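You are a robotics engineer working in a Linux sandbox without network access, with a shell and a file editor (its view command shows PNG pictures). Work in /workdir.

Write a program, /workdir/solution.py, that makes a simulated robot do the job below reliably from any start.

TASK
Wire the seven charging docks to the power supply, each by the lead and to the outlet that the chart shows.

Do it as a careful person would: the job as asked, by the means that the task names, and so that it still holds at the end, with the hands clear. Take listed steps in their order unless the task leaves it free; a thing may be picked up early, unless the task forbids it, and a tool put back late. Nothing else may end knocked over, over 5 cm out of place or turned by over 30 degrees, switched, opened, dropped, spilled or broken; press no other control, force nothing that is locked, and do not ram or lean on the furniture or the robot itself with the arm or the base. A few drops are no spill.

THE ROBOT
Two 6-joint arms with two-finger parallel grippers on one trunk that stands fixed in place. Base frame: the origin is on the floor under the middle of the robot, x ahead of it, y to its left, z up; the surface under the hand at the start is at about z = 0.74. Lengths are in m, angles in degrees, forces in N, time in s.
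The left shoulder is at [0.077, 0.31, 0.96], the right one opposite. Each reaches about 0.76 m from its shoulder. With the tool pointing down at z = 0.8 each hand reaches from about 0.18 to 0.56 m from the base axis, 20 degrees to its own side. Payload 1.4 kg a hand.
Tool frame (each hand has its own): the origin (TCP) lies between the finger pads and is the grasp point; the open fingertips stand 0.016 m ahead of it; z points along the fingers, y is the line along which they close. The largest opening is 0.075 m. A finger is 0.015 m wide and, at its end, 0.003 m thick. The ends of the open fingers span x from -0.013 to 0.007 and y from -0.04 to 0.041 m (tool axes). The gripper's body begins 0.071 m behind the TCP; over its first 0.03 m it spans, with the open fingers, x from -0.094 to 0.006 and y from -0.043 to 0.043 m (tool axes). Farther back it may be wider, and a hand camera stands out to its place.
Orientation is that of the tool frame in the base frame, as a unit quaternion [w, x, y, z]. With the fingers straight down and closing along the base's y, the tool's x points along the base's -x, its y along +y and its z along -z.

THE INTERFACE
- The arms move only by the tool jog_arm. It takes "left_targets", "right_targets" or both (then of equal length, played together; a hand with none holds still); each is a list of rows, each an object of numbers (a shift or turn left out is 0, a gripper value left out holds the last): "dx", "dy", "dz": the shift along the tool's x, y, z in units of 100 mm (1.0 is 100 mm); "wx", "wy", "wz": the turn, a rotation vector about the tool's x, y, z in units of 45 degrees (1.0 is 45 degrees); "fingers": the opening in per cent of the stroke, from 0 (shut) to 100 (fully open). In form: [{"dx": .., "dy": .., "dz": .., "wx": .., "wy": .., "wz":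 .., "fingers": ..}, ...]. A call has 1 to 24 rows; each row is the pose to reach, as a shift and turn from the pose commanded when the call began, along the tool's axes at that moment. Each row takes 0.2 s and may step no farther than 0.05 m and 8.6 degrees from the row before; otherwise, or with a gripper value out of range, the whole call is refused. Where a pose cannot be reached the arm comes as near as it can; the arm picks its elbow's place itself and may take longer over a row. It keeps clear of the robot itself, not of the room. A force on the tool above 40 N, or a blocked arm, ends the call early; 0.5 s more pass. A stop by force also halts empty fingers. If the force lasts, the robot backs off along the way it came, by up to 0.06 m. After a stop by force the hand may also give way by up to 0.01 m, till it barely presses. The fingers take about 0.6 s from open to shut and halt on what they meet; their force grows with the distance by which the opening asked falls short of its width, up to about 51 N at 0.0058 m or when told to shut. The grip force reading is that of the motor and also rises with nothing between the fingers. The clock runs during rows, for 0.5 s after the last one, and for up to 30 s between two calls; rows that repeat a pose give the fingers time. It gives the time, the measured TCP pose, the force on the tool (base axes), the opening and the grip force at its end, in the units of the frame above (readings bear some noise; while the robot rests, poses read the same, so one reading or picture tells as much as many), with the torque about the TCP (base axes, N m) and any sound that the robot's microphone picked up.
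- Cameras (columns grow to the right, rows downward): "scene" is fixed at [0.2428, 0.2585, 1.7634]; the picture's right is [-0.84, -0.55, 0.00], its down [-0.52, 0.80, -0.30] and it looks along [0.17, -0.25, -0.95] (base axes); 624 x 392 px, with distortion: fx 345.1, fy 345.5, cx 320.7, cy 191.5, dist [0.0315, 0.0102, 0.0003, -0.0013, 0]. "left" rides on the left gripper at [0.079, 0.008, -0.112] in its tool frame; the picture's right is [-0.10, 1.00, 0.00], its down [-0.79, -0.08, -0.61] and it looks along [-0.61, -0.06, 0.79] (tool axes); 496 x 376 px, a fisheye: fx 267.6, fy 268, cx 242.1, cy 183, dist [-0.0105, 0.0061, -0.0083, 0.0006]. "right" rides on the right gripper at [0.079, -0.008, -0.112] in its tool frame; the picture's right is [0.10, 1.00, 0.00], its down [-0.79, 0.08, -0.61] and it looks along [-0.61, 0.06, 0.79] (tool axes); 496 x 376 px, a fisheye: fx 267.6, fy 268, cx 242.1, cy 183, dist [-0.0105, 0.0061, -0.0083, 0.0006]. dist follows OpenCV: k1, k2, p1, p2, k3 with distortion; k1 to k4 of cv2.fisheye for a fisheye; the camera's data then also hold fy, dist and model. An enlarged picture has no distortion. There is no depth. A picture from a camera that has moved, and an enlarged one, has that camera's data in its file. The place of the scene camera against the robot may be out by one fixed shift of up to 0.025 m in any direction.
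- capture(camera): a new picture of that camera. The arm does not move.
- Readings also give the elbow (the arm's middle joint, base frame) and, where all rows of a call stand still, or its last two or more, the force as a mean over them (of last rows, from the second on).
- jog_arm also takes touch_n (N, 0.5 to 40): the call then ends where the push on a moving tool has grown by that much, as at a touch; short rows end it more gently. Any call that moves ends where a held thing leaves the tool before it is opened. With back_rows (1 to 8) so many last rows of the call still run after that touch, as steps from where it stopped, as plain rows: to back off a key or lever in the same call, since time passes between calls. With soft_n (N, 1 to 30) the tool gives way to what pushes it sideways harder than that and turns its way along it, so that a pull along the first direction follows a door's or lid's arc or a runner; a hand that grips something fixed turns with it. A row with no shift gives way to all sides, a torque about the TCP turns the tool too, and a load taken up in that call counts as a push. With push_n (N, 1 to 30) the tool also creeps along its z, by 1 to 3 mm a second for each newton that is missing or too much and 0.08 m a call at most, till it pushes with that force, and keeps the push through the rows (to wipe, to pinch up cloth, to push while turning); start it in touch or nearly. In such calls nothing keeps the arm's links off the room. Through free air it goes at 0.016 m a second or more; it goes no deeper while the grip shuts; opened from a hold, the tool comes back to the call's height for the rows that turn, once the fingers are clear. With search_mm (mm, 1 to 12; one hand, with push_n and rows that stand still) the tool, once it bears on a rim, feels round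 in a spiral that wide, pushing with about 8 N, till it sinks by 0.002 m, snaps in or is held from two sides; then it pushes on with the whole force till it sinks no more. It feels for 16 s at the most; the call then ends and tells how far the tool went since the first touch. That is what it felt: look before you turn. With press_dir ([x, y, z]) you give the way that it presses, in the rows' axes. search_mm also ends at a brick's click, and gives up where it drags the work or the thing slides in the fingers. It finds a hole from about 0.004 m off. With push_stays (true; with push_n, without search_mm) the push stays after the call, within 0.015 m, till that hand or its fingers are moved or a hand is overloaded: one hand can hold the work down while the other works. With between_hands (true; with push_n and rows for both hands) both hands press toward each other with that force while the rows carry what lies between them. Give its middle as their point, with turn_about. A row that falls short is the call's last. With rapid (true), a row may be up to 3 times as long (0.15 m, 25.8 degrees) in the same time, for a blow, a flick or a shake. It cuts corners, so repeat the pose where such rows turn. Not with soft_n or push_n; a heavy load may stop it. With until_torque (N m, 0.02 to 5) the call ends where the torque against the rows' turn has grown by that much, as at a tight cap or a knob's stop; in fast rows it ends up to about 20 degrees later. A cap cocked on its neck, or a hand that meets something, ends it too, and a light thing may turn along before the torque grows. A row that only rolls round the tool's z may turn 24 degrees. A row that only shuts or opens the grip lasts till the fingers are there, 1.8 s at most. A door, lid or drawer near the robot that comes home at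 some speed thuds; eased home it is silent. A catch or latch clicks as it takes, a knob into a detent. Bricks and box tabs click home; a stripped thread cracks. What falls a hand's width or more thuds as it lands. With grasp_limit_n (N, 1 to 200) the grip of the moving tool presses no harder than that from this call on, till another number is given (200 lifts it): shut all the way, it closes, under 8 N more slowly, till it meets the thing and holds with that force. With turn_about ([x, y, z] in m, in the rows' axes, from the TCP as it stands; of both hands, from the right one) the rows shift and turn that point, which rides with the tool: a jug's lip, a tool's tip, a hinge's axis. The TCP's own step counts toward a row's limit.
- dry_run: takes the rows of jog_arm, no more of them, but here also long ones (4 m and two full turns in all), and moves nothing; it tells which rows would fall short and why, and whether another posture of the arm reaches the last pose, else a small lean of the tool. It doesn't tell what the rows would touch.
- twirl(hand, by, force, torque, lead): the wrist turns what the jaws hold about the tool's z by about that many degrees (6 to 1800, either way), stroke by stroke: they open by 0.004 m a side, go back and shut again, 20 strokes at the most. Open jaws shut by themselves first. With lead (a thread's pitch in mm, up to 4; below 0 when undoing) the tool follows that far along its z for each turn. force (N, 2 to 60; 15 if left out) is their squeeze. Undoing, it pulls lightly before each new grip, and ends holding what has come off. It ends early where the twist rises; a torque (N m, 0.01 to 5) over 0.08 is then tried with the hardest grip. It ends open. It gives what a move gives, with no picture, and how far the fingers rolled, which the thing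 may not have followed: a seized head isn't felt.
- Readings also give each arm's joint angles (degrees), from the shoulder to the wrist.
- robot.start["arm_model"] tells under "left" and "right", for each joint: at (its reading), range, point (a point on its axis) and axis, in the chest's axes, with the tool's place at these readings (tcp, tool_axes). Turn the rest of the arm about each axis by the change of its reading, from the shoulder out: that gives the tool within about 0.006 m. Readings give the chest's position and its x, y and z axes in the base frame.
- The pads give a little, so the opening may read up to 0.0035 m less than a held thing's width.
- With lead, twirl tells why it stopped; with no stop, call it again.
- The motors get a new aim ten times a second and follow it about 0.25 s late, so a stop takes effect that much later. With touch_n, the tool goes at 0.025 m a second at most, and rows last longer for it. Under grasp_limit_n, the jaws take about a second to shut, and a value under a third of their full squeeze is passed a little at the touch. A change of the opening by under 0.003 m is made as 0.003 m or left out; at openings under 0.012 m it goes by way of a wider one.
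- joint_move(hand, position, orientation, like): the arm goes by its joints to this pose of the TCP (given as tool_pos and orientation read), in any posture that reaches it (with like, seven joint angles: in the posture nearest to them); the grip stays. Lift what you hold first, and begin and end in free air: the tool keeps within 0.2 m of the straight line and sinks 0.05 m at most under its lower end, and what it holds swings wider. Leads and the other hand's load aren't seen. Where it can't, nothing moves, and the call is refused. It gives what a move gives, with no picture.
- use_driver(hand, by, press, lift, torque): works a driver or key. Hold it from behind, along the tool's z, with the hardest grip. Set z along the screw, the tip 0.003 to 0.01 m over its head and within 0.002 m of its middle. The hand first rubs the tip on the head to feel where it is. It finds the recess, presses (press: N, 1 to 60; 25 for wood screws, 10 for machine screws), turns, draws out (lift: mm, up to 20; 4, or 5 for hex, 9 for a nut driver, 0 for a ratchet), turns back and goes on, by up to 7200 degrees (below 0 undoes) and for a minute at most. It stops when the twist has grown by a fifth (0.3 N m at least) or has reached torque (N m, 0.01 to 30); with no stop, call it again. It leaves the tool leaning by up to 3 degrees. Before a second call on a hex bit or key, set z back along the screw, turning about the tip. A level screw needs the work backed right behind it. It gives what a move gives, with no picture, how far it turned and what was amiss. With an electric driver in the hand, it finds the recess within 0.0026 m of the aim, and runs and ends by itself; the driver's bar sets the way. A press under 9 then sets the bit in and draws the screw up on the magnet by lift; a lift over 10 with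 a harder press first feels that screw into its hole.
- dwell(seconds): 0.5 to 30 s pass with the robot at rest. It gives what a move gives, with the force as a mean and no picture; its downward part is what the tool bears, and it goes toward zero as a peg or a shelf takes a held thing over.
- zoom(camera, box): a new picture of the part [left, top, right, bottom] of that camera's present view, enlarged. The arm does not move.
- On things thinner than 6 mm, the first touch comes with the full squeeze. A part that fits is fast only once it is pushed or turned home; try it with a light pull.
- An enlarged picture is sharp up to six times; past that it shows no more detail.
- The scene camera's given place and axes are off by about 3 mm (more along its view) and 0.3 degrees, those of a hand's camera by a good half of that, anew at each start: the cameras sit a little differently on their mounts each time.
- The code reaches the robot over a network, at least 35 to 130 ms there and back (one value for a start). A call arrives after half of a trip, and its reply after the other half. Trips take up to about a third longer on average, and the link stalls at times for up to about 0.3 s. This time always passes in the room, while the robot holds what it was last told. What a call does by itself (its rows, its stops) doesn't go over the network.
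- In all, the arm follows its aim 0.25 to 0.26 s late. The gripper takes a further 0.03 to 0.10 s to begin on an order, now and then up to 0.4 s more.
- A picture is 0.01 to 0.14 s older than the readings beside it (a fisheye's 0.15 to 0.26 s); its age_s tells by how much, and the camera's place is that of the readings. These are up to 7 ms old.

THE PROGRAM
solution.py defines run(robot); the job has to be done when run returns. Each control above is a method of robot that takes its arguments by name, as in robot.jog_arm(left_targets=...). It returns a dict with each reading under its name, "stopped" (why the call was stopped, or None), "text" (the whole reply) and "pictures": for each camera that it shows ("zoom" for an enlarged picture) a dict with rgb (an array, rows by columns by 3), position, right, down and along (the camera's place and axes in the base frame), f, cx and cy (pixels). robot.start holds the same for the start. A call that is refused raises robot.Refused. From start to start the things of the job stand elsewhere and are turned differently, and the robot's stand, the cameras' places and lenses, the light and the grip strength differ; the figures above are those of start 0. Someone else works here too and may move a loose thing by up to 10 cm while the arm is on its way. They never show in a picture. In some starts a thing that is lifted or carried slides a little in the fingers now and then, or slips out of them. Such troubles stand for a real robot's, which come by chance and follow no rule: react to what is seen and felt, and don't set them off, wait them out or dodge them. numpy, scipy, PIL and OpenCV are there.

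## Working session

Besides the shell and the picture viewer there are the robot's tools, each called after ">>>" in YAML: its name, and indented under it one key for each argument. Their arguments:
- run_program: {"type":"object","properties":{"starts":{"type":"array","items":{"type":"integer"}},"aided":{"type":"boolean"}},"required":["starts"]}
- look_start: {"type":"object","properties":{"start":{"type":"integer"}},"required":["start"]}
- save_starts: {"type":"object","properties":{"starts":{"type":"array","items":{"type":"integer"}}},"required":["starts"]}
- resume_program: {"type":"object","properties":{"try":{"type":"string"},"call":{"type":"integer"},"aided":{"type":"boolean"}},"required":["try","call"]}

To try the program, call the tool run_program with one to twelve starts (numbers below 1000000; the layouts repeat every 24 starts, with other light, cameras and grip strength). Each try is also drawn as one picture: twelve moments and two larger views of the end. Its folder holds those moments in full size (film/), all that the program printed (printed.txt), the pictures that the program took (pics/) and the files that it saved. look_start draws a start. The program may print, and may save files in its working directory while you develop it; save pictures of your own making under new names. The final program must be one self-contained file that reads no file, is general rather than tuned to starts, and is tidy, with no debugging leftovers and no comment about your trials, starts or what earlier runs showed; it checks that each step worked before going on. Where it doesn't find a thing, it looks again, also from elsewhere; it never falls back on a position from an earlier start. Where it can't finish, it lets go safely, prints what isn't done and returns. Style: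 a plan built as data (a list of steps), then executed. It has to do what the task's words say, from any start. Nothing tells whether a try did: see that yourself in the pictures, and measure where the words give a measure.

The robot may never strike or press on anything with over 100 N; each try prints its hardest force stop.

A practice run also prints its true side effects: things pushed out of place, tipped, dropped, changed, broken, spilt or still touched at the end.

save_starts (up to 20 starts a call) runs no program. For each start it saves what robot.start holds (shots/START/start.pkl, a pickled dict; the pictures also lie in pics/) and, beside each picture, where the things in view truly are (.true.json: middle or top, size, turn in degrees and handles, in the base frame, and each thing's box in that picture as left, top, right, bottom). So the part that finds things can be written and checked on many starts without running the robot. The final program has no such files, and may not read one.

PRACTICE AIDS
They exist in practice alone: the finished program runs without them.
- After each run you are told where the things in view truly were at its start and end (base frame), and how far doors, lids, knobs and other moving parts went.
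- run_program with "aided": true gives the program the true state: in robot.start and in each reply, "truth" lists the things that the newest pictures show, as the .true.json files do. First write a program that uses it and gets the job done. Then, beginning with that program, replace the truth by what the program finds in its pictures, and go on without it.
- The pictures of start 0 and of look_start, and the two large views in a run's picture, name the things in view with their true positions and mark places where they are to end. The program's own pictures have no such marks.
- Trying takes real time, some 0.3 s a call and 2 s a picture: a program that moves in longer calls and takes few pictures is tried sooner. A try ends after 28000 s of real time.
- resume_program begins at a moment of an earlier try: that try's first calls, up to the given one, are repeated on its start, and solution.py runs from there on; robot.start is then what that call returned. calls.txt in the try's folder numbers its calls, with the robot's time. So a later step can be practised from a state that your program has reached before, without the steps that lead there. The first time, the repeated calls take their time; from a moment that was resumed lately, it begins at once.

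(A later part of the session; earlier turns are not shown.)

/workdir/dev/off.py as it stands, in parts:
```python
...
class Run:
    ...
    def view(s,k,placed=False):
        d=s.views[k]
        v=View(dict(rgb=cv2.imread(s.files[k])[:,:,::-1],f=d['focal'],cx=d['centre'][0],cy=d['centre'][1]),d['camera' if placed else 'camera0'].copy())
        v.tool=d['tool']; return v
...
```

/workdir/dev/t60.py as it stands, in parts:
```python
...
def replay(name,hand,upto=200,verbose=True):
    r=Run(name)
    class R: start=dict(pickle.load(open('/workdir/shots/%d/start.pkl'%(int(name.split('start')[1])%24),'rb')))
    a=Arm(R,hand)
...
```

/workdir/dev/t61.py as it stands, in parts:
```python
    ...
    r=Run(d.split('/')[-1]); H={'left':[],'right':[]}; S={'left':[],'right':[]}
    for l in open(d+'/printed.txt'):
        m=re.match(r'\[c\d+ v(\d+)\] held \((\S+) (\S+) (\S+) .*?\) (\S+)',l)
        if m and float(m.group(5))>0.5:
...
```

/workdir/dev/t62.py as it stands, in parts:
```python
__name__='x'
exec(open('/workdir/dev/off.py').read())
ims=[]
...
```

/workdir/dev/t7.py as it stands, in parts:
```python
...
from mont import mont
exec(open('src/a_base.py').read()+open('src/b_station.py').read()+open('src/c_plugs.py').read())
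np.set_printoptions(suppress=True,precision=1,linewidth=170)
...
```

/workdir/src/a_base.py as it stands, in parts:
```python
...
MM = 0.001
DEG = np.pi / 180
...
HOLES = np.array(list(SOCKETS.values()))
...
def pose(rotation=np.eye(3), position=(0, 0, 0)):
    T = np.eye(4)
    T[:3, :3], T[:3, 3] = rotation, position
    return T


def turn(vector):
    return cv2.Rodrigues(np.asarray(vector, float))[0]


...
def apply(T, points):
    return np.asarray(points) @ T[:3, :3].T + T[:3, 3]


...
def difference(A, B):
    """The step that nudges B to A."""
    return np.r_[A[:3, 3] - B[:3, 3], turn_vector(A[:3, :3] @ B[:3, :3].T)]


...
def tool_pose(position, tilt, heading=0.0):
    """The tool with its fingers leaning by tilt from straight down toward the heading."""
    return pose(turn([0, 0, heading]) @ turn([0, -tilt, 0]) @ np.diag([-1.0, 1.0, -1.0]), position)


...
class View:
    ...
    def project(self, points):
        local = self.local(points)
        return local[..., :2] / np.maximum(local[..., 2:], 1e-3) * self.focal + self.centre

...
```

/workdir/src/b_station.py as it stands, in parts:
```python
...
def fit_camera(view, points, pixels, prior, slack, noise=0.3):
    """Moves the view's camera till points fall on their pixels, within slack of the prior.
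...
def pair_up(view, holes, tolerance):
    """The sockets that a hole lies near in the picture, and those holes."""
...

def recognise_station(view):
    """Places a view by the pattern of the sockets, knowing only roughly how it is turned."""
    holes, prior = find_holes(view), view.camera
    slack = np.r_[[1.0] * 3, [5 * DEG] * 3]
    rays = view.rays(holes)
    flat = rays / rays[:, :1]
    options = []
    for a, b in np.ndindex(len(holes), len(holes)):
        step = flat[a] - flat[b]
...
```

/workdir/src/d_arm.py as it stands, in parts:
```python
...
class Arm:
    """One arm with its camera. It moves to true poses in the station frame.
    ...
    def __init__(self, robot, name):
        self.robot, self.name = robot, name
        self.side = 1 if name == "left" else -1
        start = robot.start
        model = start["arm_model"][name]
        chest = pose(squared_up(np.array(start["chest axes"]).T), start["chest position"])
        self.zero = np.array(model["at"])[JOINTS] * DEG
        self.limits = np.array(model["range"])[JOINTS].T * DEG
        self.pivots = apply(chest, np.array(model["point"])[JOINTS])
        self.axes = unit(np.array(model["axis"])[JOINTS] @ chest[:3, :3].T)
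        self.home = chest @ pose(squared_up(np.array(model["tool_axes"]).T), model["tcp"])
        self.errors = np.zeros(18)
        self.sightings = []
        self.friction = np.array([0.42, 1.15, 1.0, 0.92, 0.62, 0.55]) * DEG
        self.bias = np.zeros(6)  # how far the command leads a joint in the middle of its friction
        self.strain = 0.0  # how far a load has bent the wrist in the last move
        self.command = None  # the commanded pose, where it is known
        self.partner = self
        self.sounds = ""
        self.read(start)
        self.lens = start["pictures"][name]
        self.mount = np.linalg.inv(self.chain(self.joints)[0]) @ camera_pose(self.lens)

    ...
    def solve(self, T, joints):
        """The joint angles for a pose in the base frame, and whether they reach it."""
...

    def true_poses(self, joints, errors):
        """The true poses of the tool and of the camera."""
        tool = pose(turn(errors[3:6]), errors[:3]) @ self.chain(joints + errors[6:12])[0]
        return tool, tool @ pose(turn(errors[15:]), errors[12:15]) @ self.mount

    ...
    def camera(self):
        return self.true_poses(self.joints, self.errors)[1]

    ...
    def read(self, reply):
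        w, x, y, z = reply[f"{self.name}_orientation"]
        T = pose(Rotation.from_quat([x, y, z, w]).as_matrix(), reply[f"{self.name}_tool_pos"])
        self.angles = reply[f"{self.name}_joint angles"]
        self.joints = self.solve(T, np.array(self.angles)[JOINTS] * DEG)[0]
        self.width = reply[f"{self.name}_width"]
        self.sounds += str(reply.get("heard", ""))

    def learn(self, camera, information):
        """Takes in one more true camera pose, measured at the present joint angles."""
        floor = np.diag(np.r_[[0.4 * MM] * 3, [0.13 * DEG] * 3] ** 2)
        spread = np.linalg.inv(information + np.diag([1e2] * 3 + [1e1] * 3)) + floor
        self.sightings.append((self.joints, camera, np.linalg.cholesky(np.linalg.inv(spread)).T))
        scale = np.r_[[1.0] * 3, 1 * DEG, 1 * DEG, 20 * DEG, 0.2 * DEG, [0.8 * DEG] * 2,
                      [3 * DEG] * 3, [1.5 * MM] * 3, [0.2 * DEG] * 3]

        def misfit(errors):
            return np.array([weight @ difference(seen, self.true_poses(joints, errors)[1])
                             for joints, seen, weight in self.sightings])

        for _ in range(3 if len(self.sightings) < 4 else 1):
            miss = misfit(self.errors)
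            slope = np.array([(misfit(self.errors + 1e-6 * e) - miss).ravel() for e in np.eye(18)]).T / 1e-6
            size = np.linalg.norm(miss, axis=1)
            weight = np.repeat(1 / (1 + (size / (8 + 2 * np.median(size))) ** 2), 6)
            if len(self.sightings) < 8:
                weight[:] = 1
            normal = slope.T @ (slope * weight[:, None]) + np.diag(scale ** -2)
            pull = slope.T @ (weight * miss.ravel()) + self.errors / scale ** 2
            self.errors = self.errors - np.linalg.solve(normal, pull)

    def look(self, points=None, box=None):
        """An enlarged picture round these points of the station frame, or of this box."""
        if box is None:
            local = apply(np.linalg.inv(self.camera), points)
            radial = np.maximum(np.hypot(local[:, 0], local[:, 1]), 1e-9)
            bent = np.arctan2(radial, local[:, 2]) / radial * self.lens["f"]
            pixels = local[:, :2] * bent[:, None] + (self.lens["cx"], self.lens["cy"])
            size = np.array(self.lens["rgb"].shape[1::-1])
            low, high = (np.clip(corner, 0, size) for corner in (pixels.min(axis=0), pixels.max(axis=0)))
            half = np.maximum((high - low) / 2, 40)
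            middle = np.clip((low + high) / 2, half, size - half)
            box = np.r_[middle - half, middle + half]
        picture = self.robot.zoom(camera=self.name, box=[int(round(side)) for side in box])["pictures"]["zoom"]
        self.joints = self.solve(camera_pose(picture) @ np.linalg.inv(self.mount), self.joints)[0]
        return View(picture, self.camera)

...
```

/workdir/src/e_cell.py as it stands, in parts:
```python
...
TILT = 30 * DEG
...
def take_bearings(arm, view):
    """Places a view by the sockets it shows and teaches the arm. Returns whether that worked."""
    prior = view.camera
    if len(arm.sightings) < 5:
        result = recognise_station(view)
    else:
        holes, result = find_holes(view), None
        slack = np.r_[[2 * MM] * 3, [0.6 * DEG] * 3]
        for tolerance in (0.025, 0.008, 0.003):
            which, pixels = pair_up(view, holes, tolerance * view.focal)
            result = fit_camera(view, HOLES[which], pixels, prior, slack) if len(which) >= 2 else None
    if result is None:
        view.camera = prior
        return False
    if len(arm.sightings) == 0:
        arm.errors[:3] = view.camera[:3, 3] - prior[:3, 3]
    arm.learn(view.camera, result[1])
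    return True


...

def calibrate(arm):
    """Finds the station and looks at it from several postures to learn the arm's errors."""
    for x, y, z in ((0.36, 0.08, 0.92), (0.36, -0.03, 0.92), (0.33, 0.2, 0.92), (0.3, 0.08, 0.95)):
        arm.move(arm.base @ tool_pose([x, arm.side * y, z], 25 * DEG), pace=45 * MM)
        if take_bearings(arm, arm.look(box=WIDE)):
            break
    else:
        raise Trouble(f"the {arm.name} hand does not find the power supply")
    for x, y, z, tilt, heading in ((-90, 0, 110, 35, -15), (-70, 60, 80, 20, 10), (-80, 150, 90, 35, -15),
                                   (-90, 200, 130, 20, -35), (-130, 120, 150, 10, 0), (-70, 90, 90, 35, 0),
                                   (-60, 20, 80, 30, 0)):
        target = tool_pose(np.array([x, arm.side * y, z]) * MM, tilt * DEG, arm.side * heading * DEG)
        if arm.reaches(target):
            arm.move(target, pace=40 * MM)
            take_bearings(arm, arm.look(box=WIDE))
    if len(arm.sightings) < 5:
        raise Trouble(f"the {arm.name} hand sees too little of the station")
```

View /workdir/v/a.png

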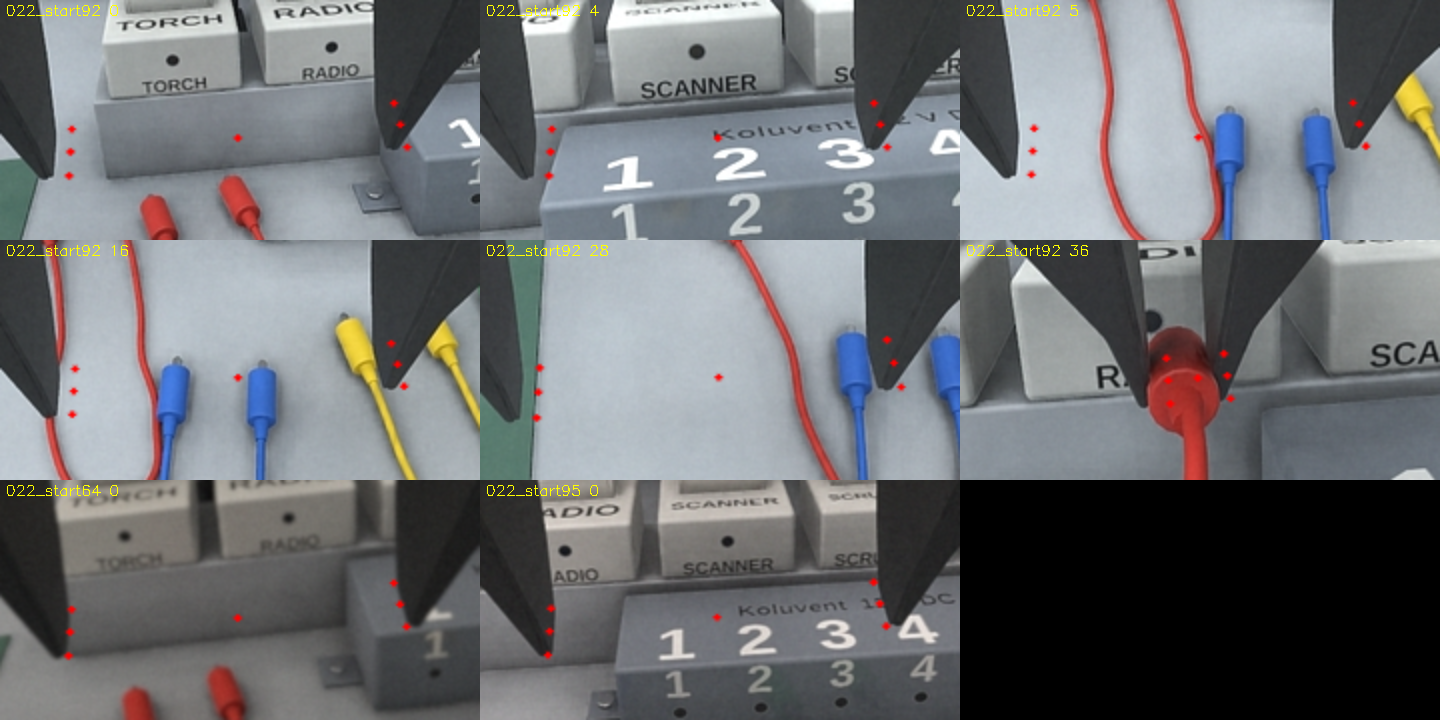

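```bash
cd /workdir; cp -r src src_old22; python3 - <<'P'
def sub(f,a,b):
    s=open('src/'+f).read(); assert s.count(a)==1,(f,a,s.count(a)); open('src/'+f,'w').write(s.replace(a,b))
sub('d_arm.py','''        self.sightings = []
''','''        self.sightings = []
        self.centres = []  # points midway between the fingers, as the camera saw them
''')
s=open('src/d_arm.py').read()
a=s.index('    def learn('); b=s.index('    def look(')
s=s[:a]+'''    def learn(self, camera, information):
        """Takes in one more true camera pose, measured at the present joint angles."""
        floor = np.diag(np.r_[[0.4 * MM] * 3, [0.13 * DEG] * 3] ** 2)
        spread = np.linalg.inv(information + np.diag([1e2] * 3 + [1e1] * 3)) + floor
        self.sightings.append((self.joints, camera, np.linalg.cholesky(np.linalg.inv(spread)).T))
        for _ in range(3 if len(self.sightings) < 4 else 1):
            self.refit()

    def refit(self):
        """Improves the arm's errors by one step, to fit all that its camera has seen."""
        scale = np.r_[[1.0] * 3, 1 * DEG, 1 * DEG, 20 * DEG, 0.2 * DEG, [0.8 * DEG] * 2,
                      [3 * DEG] * 3, [1.5 * MM] * 3, [0.2 * DEG] * 3]
        centre = np.median(self.centres, axis=0) if self.centres else None

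        def misfit(errors):
            misses = [weight @ difference(seen, self.true_poses(joints, errors)[1])
                      for joints, seen, weight in self.sightings]
            aside = 0 if centre is None else apply(self.true_mount(errors), centre)[1]
            return np.r_[np.ravel(misses), aside / (0.3 * MM)]

        miss = misfit(self.errors)
        slope = np.array([misfit(self.errors + 1e-6 * e) - miss for e in np.eye(18)]).T / 1e-6
        size = np.linalg.norm(miss[:-1].reshape(-1, 6), axis=1) * (len(self.sightings) >= 8)
        weight = np.r_[np.repeat(1 / (1 + (size / (8 + 2 * np.median(size))) ** 2), 6), 1]
        normal = slope.T @ (slope * weight[:, None]) + np.diag(scale ** -2)
        pull = slope.T @ (weight * miss) + self.errors / scale ** 2
        self.errors = self.errors - np.linalg.solve(normal, pull)

'''+s[b:]
open('src/d_arm.py','w').write(s)
sub('d_arm.py','''    def true_poses(self, joints, errors):''','''    def true_mount(self, errors):
        return pose(turn(errors[15:]), errors[12:15]) @ self.mount

    def true_poses(self, joints, errors):''')
sub('d_arm.py','return tool, tool @ pose(turn(errors[15:]), errors[12:15]) @ self.mount','return tool, tool @ self.true_mount(errors)')
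sub('b_station.py','''def recognise_station(view):''','''def follow_station(view):
    """Places a view by the sockets, knowing its place to some millimetres."""
    holes, prior = find_holes(view), view.camera
    slack = np.r_[[2 * MM] * 3, [0.6 * DEG] * 3]
    shifts = (holes - view.project(HOLES)[:, None]).reshape(-1, 2)
    shifts = shifts[np.linalg.norm(shifts, axis=1) < 0.05 * view.focal]
    if len(shifts) < 2:
        return None
    support = np.sum(np.linalg.norm(shifts - shifts[:, None], axis=2) < 0.012 * view.focal, axis=1)
    shift = shifts[np.argmax(support - 25 * np.linalg.norm(shifts, axis=1) / view.focal)]
    which, pixels = pair_up(view, holes - shift, 0.015 * view.focal)
    pixels = pixels + shift
    for tolerance in (0.008, 0.003):
        fit_camera(view, HOLES[which], pixels, prior, slack)
        which, pixels = pair_up(view, holes, tolerance * view.focal)
        if len(which) < 2:
            return None
    return fit_camera(view, HOLES[which], pixels, prior, slack)


def recognise_station(view):''')
s=open('src/e_cell.py').read()
a=s.index('    if len(arm.sightings) < 5:\n        result'); b=s.index('    if result is None')
s=s[:a]+'    result = recognise_station(view) if len(arm.sightings) < 5 else follow_station(view)\n'+s[b:]
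open('src/e_cell.py','w').write(s)
P
cat > dev/t63.py <<'P'
__name__='x'
exec(open('/workdir/dev/off.py').read())
import re,functools
_fh=find_holes; C={}
def find_holes(v):
    if v.key not in C: C[v.key]=_fh(v)
    return C[v.key]
def replay(r,hand,centres):
    class R: start=dict(pickle.load(open('/workdir/shots/%d/start.pkl'%(int(r.dir.split('start')[1])%24),'rb')))
    a=Arm(R,hand); v0=[w for w in r.views if w['hand']==hand][0]; a.mount=np.linalg.inv(v0['tool'])@v0['camera0']
    held={}
    for l in open(r.dir+'/printed.txt'):
        m=re.match(r'\[c\d+ v(\d+)\] held \((\S+) (\S+) (\S+) .*?\) (\S+)',l)
        if m and float(m.group(5))>0.5: held[int(m.group(1))]=apply(np.linalg.inv(tool_pose([0,0,0],TILT)),np.array([float(m.group(i)) for i in (2,3,4)])*MM)
    out=[];fails=0;old=0
    for k,v in enumerate(r.views):
        if v['hand']!=hand: continue
        if k in held and centres and v['tag'].startswith('take'):
            a.centres.append(apply(np.linalg.inv(v['camera0'])@v['tool'],held[k])); a.refit()
        if not ('calibrate' in v['tag'] or v['tag'].split('/')[1]=='insert'): continue
        n=v['n']-2
        while hand+'_tool_pos' not in r.calls[n][2]: n-=1
        a.read(r.calls[n][2])
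        w=r.view(k); w.key=(r.dir,k); w.camera=a.camera; c0=w.camera; P=apply(a.tool,[-0.02,0,0.03])
        ok=take_bearings(a,w)
        if 'insert' in v['tag']:
            old+=np.abs(v['camera']-v['camera0']).max()<1e-9
            if ok: out.append((apply(w.camera@np.linalg.inv(c0),P)-P)*1000)
            else: fails+=1
    return np.array(out).reshape(-1,3),fails,old
A={0:[],1:[]}
for d in sorted(glob.glob('/workdir/runs/022_*')):
    r=Run(d.split('/')[-1]); s=''
    for hand in ('left','right'):
        for c in (0,1):
            o,f,old=replay(r,hand,c); A[c].append(o); s+=' | %s%d n%d f%d(%d) %s'%(hand[0],c,len(o),f,old,np.abs(o).max(0).round(1) if len(o) else '')
    print(d[-2:],s)
for c in A: print(c,np.sqrt((np.vstack(A[c])**2).mean(0)))
P
python3 dev/t63.py
```

```text
59  | l0 n3 f2(2) [0.7 1.3 0.7] | l1 n3 f2(2) [0.8 1.2 0.6] | r0 n7 f2(2) [1.8 1.6 2. ] | r1 n7 f2(2) [1.7 1.6 2. ]
61  | l0 n4 f2(2) [1.1 2.  0.8] | l1 n4 f2(2) [1.2 2.  0.8] | r0 n6 f2(2) [1.1 2.  1.3] | r1 n6 f2(2) [1.2 2.1 1.3]
62  | l0 n4 f3(3) [1.  2.1 0.9] | l1 n4 f3(3) [1.1 2.  0.8] | r0 n7 f0(0) [1.6 1.6 1.1] | r1 n7 f0(0) [1.6 1.5 1.1]
64  | l0 n2 f1(1) [0.3 1.8 0.5] | l1 n2 f1(1) [0.5 1.7 0.7] | r0 n8 f3(3) [2.  2.2 1.2] | r1 n8 f3(3) [2.1 2.3 1.2]
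66  | l0 n4 f2(2) [1.5 1.5 0.6] | l1 n4 f2(2) [1.6 1.4 0.6] | r0 n6 f2(2) [1.7 1.6 1.8] | r1 n6 f2(2) [1.8 1.6 1.8]
69  | l0 n4 f2(2) [0.8 1.9 1.2] | l1 n4 f2(2) [0.9 1.9 1.1] | r0 n6 f2(2) [1.3 1.9 1.6] | r1 n6 f2(2) [1.3 2.  1.6]
70  | l0 n3 f1(1) [0.7 1.8 0.2] | l1 n3 f1(1) [0.8 1.8 0.2] | r0 n6 f4(4) [1.9 1.4 1.6] | r1 n6 f4(4) [1.9 1.4 1.6]
84  | l0 n4 f2(2) [1.2 1.6 1.1] | l1 n4 f2(2) [1.3 1.6 1. ] | r0 n5 f3(3) [1.5 1.2 1.1] | r1 n5 f3(3) [1.5 1.2 1.1]
87  | l0 n4 f2(2) [1.2 2.2 1.2] | l1 n4 f2(2) [1.1 2.2 1.2] | r0 n5 f3(3) [2.3 1.6 0.7] | r1 n5 f3(3) [2.3 1.6 0.7]
89  | l0 n3 f2(2) [0.7 2.  0.4] | l1 n3 f2(2) [0.7 1.9 0.4] | r0 n6 f3(3) [2.3 3.2 1.5] | r1 n6 f3(3) [2.3 3.2 1.5]
92  | l0 n1 f2(3) [1.5 4.7 1.6] | l1 n1 f2(3) [2.  5.  1.2] | r0 n9 f3(3) [1.9 2.5 0.8] | r1 n9 f3(3) [1.9 2.5 0.8]
95  | l0 n4 f2(2) [0.7 1.7 0.8] | l1 n4 f2(2) [0.7 1.7 0.8] | r0 n5 f3(3) [1.8 1.5 1.1] | r1 n5 f3(3) [1.8 1.5 1.1]
0 [0.85 1.28 0.67]
1 [0.89 1.27 0.66]
```

```bash
cd /workdir; ls; ls src dev; wc -l src/*; cat dev/build.sh; diff -r src src_old22
```

```text
__pycache__
dev
pics
runs
shots
solution.py
src
src_old14
src_old16
src_old17
src_old18
src_old20
src_old21
src_old22
start0
v
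dev:
__pycache__
build.sh
cal.pkl
end.py
exp1.py
exp2.py
exp3.py
exp4.py
exp5.py
fin.py
holds.pkl
holds2.pkl
holes0.py
ins.py
lay.py
lib0.py
mont.py
off.py
pc.py
seg.sh
sim0.py
sim1.py
sum.sh
t1.py
t10.py
t11.py
t12.py
t13.py
t14.py
t15.py
t16.py
t17.py
t18.py
t19.py
t2.py
t20.py
t21.py
t3.py
t30.py
t31.py
t32.py
t33.py
t34.py
t35.py
t36.py
t37.py
t4.py
t40.py
t41.py
t42.py
t43.py
t44.py
t45.py
t46.py
t47.py
t5.py
t50.py
t51.py
t52.py
t53.py
t54.py
t55.py
t56.py
t57.py
t58.py
t59.py
t6.py
t60.py
t61.py
t62.py
t63.py
t7.py
t8.py
t9.py
tail_rec.py
vw.py
y0.py

src:
a_base.py
b_station.py
c_plugs.py
d_arm.py
e_cell.py
f_hand.py
g_job.py
  153 src/a_base.py
  142 src/b_station.py
  257 src/c_plugs.py
  307 src/d_arm.py
   66 src/e_cell.py
  288 src/f_hand.py
  419 src/g_job.py
 1632 total
#!/bin/bash
cd /workdir
cat src/[a-z]_*.py dev/tail_rec.py > solution.py
echo "MODE='${1:-A}'" >> solution.py
python3 -m py_compile solution.py
diff -r src/b_station.py src_old22/b_station.py
90,109d89
< def follow_station(view):
<     """Places a view by the sockets, knowing its place to some millimetres."""
<     holes, prior = find_holes(view), view.camera
<     slack = np.r_[[2 * MM] * 3, [0.6 * DEG] * 3]
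<     shifts = (holes - view.project(HOLES)[:, None]).reshape(-1, 2)
<     shifts = shifts[np.linalg.norm(shifts, axis=1) < 0.05 * view.focal]
<     if len(shifts) < 2:
<         return None
<     support = np.sum(np.linalg.norm(shifts - shifts[:, None], axis=2) < 0.012 * view.focal, axis=1)
<     shift = shifts[np.argmax(support - 25 * np.linalg.norm(shifts, axis=1) / view.focal)]
<     which, pixels = pair_up(view, holes - shift, 0.015 * view.focal)
<     pixels = pixels + shift
<     for tolerance in (0.008, 0.003):
<         fit_camera(view, HOLES[which], pixels, prior, slack)
<         which, pixels = pair_up(view, holes, tolerance * view.focal)
<         if len(which) < 2:
<             return None
<     return fit_camera(view, HOLES[which], pixels, prior, slack)
< 
< 
diff -r src/d_arm.py src_old22/d_arm.py
45d44
<         self.centres = []  # points midway between the fingers, as the camera saw them
80,82d78
<     def true_mount(self, errors):
<         return pose(turn(errors[15:]), errors[12:15]) @ self.mount
< 
86c82
<         return tool, tool @ self.true_mount(errors)
---
>         return tool, tool @ pose(turn(errors[15:]), errors[12:15]) @ self.mount
138,142d133
<         for _ in range(3 if len(self.sightings) < 4 else 1):
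<             self.refit()
< 
<     def refit(self):
<         """Improves the arm's errors by one step, to fit all that its camera has seen."""
145d135
<         centre = np.median(self.centres, axis=0) if self.centres else None
148,159c138,150
<             misses = [weight @ difference(seen, self.true_poses(joints, errors)[1])
<                       for joints, seen, weight in self.sightings]
<             aside = 0 if centre is None else apply(self.true_mount(errors), centre)[1]
<             return np.r_[np.ravel(misses), aside / (0.3 * MM)]
< 
<         miss = misfit(self.errors)
<         slope = np.array([misfit(self.errors + 1e-6 * e) - miss for e in np.eye(18)]).T / 1e-6
<         size = np.linalg.norm(miss[:-1].reshape(-1, 6), axis=1) * (len(self.sightings) >= 8)
<         weight = np.r_[np.repeat(1 / (1 + (size / (8 + 2 * np.median(size))) ** 2), 6), 1]
<         normal = slope.T @ (slope * weight[:, None]) + np.diag(scale ** -2)
<         pull = slope.T @ (weight * miss) + self.errors / scale ** 2
<         self.errors = self.errors - np.linalg.solve(normal, pull)
---
>             return np.array([weight @ difference(seen, self.true_poses(joints, errors)[1])
>                              for joints, seen, weight in self.sightings])
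> 
>         for _ in range(3 if len(self.sightings) < 4 else 1):
>             miss = misfit(self.errors)
>             slope = np.array([(misfit(self.errors + 1e-6 * e) - miss).ravel() for e in np.eye(18)]).T / 1e-6
>             size = np.linalg.norm(miss, axis=1)
>             weight = np.repeat(1 / (1 + (size / (8 + 2 * np.median(size))) ** 2), 6)
>             if len(self.sightings) < 8:
>                 weight[:] = 1
>             normal = slope.T @ (slope * weight[:, None]) + np.diag(scale ** -2)
>             pull = slope.T @ (weight * miss.ravel()) + self.errors / scale ** 2
>             self.errors = self.errors - np.linalg.solve(normal, pull)
diff -r src/e_cell.py src_old22/e_cell.py
26c26,33
<     result = recognise_station(view) if len(arm.sightings) < 5 else follow_station(view)
---
>     if len(arm.sightings) < 5:
>         result = recognise_station(view)
>     else:
>         holes, result = find_holes(view), None
>         slack = np.r_[[2 * MM] * 3, [0.6 * DEG] * 3]
>         for tolerance in (0.025, 0.008, 0.003):
>             which, pixels = pair_up(view, holes, tolerance * view.focal)
>             result = fit_camera(view, HOLES[which], pixels, prior, slack) if len(which) >= 2 else None
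```

```bash
cd /workdir; cat src/a_base.py src/b_station.py
```

```text
"""Wire seven charging docks to the power supply as the chart shows.

All geometry is in the station frame: its origin is the mouth of outlet 4, x points into the
sockets, y to the left and z up. The hand cameras place themselves in that frame by the sockets
and the print round them, so the errors of the arm's own readings drop out.
"""
import collections
import contextlib
import itertools

import cv2
import numpy as np
from scipy import ndimage
from scipy.optimize import least_squares
from scipy.spatial.transform import Rotation

MM = 0.001
DEG = np.pi / 180
UP = np.array([0, 0, 1.0])

# The docks from left to right, and the chart: outlet, lead, dock.
DOCKS = ("torch", "radio", "scanner", "scrubber", "mister", "battery", "pager")
CHART = ((1, "red", "radio"), (2, "green", "torch"), (3, "blue", "scrubber"),
         (4, "white", "scanner"), (5, "purple", "battery"), (6, "orange", "pager"),
         (7, "yellow", "mister"))

# Sizes of the station.
TABLE = -25 * MM
DOCK_FACE, DOCK_LEVEL = 75 * MM, 55 * MM
SOCKETS = {f"outlet {k + 1}": np.array([0, (3 - k) * 40 * MM, 0]) for k in range(7)}
SOCKETS.update({f"{name} dock": np.array([DOCK_FACE, (3 - k) * 90 * MM, DOCK_LEVEL])
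                for k, name in enumerate(DOCKS)})
HOLES = np.array(list(SOCKETS.values()))
BENCH = (-415 * MM, 410 * MM, 100 * MM)  # the wall on the right; the side and top of the things on the left


def on_station(spots, margin=0.0):
    """Whether spots of the table lie under or behind the supply or the docks' riser."""
    x, y = spots[..., 0] + margin, np.abs(spots[..., 1]) - margin
    return ((x > 0) & (y < 150 * MM)) | (x > 70 * MM)


class Trouble(Exception):
    """A step did not work out; the text says why."""


# ---------------------------------------------------------------------------------- geometry

def pose(rotation=np.eye(3), position=(0, 0, 0)):
    T = np.eye(4)
    T[:3, :3], T[:3, 3] = rotation, position
    return T


def turn(vector):
    return cv2.Rodrigues(np.asarray(vector, float))[0]


def turn_vector(rotation):
    return Rotation.from_matrix(rotation).as_rotvec()


def squared_up(matrix):
    u, _, v = np.linalg.svd(matrix)
    return u @ v


def unit(vector):
    return vector / np.linalg.norm(vector, axis=-1, keepdims=True)


def apply(T, points):
    return np.asarray(points) @ T[:3, :3].T + T[:3, 3]


def nudged(T, step):
    """T shifted by step[:3] and turned about its own origin by step[3:], in outer axes."""
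    return pose(turn(step[3:]) @ T[:3, :3], T[:3, 3] + step[:3])


def shifted(T, shift):
    return pose(T[:3, :3], T[:3, 3] + shift)


def difference(A, B):
    """The step that nudges B to A."""
    return np.r_[A[:3, 3] - B[:3, 3], turn_vector(A[:3, :3] @ B[:3, :3].T)]


def stages(A, B, stride):
    """Poses on the straight way from A to B, at most a stride apart; the last one is B."""
    gap = difference(B, A)
    count = int(np.linalg.norm(gap[:3]) / stride) + 1
    return [nudged(A, gap * (k + 1) / count) for k in range(count)]


def distance(A, B):
    return np.linalg.norm(A[:3, 3] - B[:3, 3])


def tool_pose(position, tilt, heading=0.0):
    """The tool with its fingers leaning by tilt from straight down toward the heading."""
    return pose(turn([0, 0, heading]) @ turn([0, -tilt, 0]) @ np.diag([-1.0, 1.0, -1.0]), position)


def camera_pose(picture):
    axes = np.array([picture["right"], picture["down"], picture["along"]], float).T
    return pose(squared_up(axes), picture["position"])


class View:
    """An enlarged picture and the pose of its camera."""

    def __init__(self, picture, camera):
        self.rgb = picture["rgb"].astype(np.float32)
        self.grey = np.log(self.rgb.mean(axis=2) + 4)
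        self.focal = float(picture["f"])
        self.centre = np.array([picture["cx"], picture["cy"]], float)
        self.camera = camera

    def local(self, points):
        return (np.asarray(points) - self.camera[:3, 3]) @ self.camera[:3, :3]

    def project(self, points):
        local = self.local(points)
        return local[..., :2] / np.maximum(local[..., 2:], 1e-3) * self.focal + self.centre

    def rays(self, pixels):
        flat = (np.asarray(pixels) - self.centre) / self.focal
        return np.concatenate([flat, np.ones_like(flat[..., :1])], axis=-1) @ self.camera[:3, :3].T

    def on_plane(self, pixels, axis, level):
        rays, eye = self.rays(pixels), self.camera[:3, 3]
        return eye + rays * (level - eye[axis]) / rays[..., axis:axis + 1]

    def inside(self, pixels, margin=0):
        size = np.array(self.grey.shape[::-1]) - 1
        return np.all((pixels >= margin) & (pixels <= size - margin), axis=-1)


def sample(image, pixels):
    """The image's values at pixels of any shape [..., 2]."""
    grid = np.asarray(pixels, np.float32)
    flat = grid.reshape(-1, grid.shape[-2], 2)
    values = cv2.remap(image, flat, None, cv2.INTER_LINEAR, borderMode=cv2.BORDER_REPLICATE)
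    return values.reshape(grid.shape[:-1] + image.shape[2:])


def peak_offset(before, at, after):
    """Where a parabola through three values round a peak has its top."""
    return np.clip(0.5 * (before - after) / np.minimum(before - 2 * at + after, -1e-9), -1, 1)


# ------------------------------------------------------------------------ seeing the station

def find_holes(view):
    """The middles of the dark round spots in a picture, in pixels."""
    grey = cv2.GaussianBlur(view.grey, (0, 0), 0.7)
    radii = view.focal * 3 * MM / np.geomspace(0.45, 0.12, 7)
    layers = []
    for radius in radii:
        soft = cv2.GaussianBlur(grey, (0, 0), radius / np.sqrt(2))
        xx, yy, xy = (cv2.Sobel(soft, cv2.CV_32F, *order) for order in ((2, 0), (0, 2), (1, 1)))
        layers.append(radius ** 2 / 16 * (xx + yy - np.sqrt((xx - yy) ** 2 + 4 * xy ** 2)))
    layers = np.array(layers)
    peaks = (layers == ndimage.maximum_filter(layers, size=(3, 5, 5))) & (layers > 0.04)
    angles = np.linspace(0, 2 * np.pi, 24, endpoint=False)
    fan = np.c_[np.cos(angles), np.sin(angles)][:, None] * np.linspace(0, 1.8, 19)[:, None]
    holes = []
    for layer, row, column in zip(*np.nonzero(peaks)):
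        middle, radius = np.array([column, row], float), radii[layer]
        if not view.inside(middle, 1.8 * radius):
            continue
        for _ in range(4):
            profile = sample(grey, middle + radius * fan)
            floor, rim = profile[:, :3].mean(), profile[:, 10:].max(axis=1)
            dark = np.clip(((floor + np.median(rim)) / 2 - profile) / 0.05 + 0.5, 0, 1)
            reach = np.minimum.accumulate(dark, axis=1).sum(axis=1) / 10
            middle = middle + 2 * radius * (reach[:, None] * fan[:, 10]).mean(axis=0)
        waves = np.abs(np.fft.rfft(reach)) / max(reach.sum(), 1e-6)
        if rim.min() - floor > 0.15 and waves[2] < 0.2 and np.linalg.norm(waves[3:]) < 0.04:
            if all(np.hypot(*(other - middle)) > 3 for other in holes):
                holes.append(middle)
    return np.array(holes).reshape(-1, 2)


def find_socket(view, middle, reach=6 * MM):
    """The pixel of a socket that is expected near a point, even if half hidden; else None."""
    grain = 0.15 * MM
    steps = np.arange(-reach - 4 * MM, reach + 4 * MM, grain)
    face = middle + np.stack(np.broadcast_arrays(0, steps, steps[:, None]), axis=-1)
    patch = cv2.GaussianBlur(sample(view.grey, view.project(face)), (0, 0), 1.5)
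    slopes = [cv2.Sobel(patch, cv2.CV_32F, *order) / 8 for order in ((1, 0), (0, 1))]
    size = np.hypot(*slopes)
    count, votes = len(steps), 0
    for angle in np.arange(0, 360, 7.5) * DEG:
        outward = np.array([np.cos(angle), np.sin(angle)])
        radial = np.maximum(slopes[0] * outward[0] + slopes[1] * outward[1], 0)
        vote = (radial / (size + 1e-6)) ** 6 * size / (size + 0.04)
        shift = np.c_[np.eye(2), -outward * 3 * MM / grain]
        votes = votes + cv2.warpAffine(vote.astype(np.float32), shift, (count, count)) / 48
    votes[np.hypot(steps, steps[:, None]) > reach] = 0
    row, column = np.unravel_index(votes.argmax(), votes.shape)
    if votes.max() < 0.3:
        return None
    top = np.maximum(votes[row - 4:row + 5, column - 4:column + 5] - 0.8 * votes.max(), 0)
    return view.project(np.tensordot(top / top.sum(), face[row - 4:row + 5, column - 4:column + 5]))


def fit_camera(view, points, pixels, prior, slack, noise=0.3):
    """Moves the view's camera till points fall on their pixels, within slack of the prior.

    Returns each point's remaining error in pixels and the information matrix of the fit.
    """
    stiffness = np.diag(1 / np.square(slack))
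    for lap in range(8):
        local, axes = view.local(points), view.camera[:3, :3]
        error = pixels - view.project(points)
        slope = np.zeros((len(points), 2, 3))
        slope[:, 0, 0] = slope[:, 1, 1] = 1
        slope[:, :, 2] = -local[:, :2] / local[:, 2:]
        slope = slope @ axes.T * (view.focal / local[:, 2, None, None])
        lever = (points - view.camera[:3, 3])[:, None]
        slope = np.concatenate([-slope, np.cross(slope, lever)], axis=2)
        size = np.linalg.norm(error, axis=1)
        weight = 1 / noise ** 2 / (1 + (size / max(2 * noise, 1.5 * np.median(size))) ** 4)
        seen = np.einsum("n,nij,nik->jk", weight, slope, slope)
        pull = np.einsum("n,nij,ni->j", weight, slope, error)
        pull += stiffness @ difference(prior, view.camera)
        view.camera = nudged(view.camera, np.linalg.solve(seen + stiffness, pull))
    return np.linalg.norm(pixels - view.project(points), axis=1), seen


def pair_up(view, holes, tolerance):
    """The sockets that a hole lies near in the picture, and those holes."""
    if len(holes) == 0:
        return np.zeros(0, int), holes
    gaps = np.linalg.norm(view.project(HOLES)[:, None] - holes, axis=2)
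    near = gaps.min(axis=1) < tolerance
    return np.flatnonzero(near), holes[gaps.argmin(axis=1)[near]]


def follow_station(view):
    """Places a view by the sockets, knowing its place to some millimetres."""
    holes, prior = find_holes(view), view.camera
    slack = np.r_[[2 * MM] * 3, [0.6 * DEG] * 3]
    shifts = (holes - view.project(HOLES)[:, None]).reshape(-1, 2)
    shifts = shifts[np.linalg.norm(shifts, axis=1) < 0.05 * view.focal]
    if len(shifts) < 2:
        return None
    support = np.sum(np.linalg.norm(shifts - shifts[:, None], axis=2) < 0.012 * view.focal, axis=1)
    shift = shifts[np.argmax(support - 25 * np.linalg.norm(shifts, axis=1) / view.focal)]
    which, pixels = pair_up(view, holes - shift, 0.015 * view.focal)
    pixels = pixels + shift
    for tolerance in (0.008, 0.003):
        fit_camera(view, HOLES[which], pixels, prior, slack)
        which, pixels = pair_up(view, holes, tolerance * view.focal)
        if len(which) < 2:
            return None
    return fit_camera(view, HOLES[which], pixels, prior, slack)


def recognise_station(view):
    """Places a view by the pattern of the sockets, knowing only roughly how it is turned."""
    holes, prior = find_holes(view), view.camera
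    slack = np.r_[[1.0] * 3, [5 * DEG] * 3]
    rays = view.rays(holes)
    flat = rays / rays[:, :1]
    options = []
    for a, b in np.ndindex(len(holes), len(holes)):
        step = flat[a] - flat[b]
        if step[1] < 0.1 or step[1] > 0.32 or abs(step[2]) > 0.3 * step[1]:
            continue
        for k in range(6):
            view.camera = pose(prior[:3, :3], HOLES[k] - flat[a] * 40 * MM / step[1])
            which, pixels = [k, k + 1], holes[[a, b]]
            for tolerance in (0.04, 0.02, 0.01, 0.003):
                fit_camera(view, HOLES[which], pixels, prior, slack)
                which, pixels = pair_up(view, holes, tolerance * view.focal)
                if len(which) < 3:
                    break
            else:
                if np.sum(which >= 7) >= 1 and np.sum(which < 7) >= 3:
                    options.append((len(which), view.camera, which, pixels))
    view.camera = prior
    if not options:
        return None
    count, camera, which, pixels = max(options, key=lambda option: option[0])
    rivals = [n for n, other, _, _ in options if abs(other[1, 3] - camera[1, 3]) > 20 * MM]
    if count < max([6] + [n + 1 for n in rivals]):
        return None
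    view.camera = camera
    return fit_camera(view, HOLES[which], pixels, prior, slack)
```

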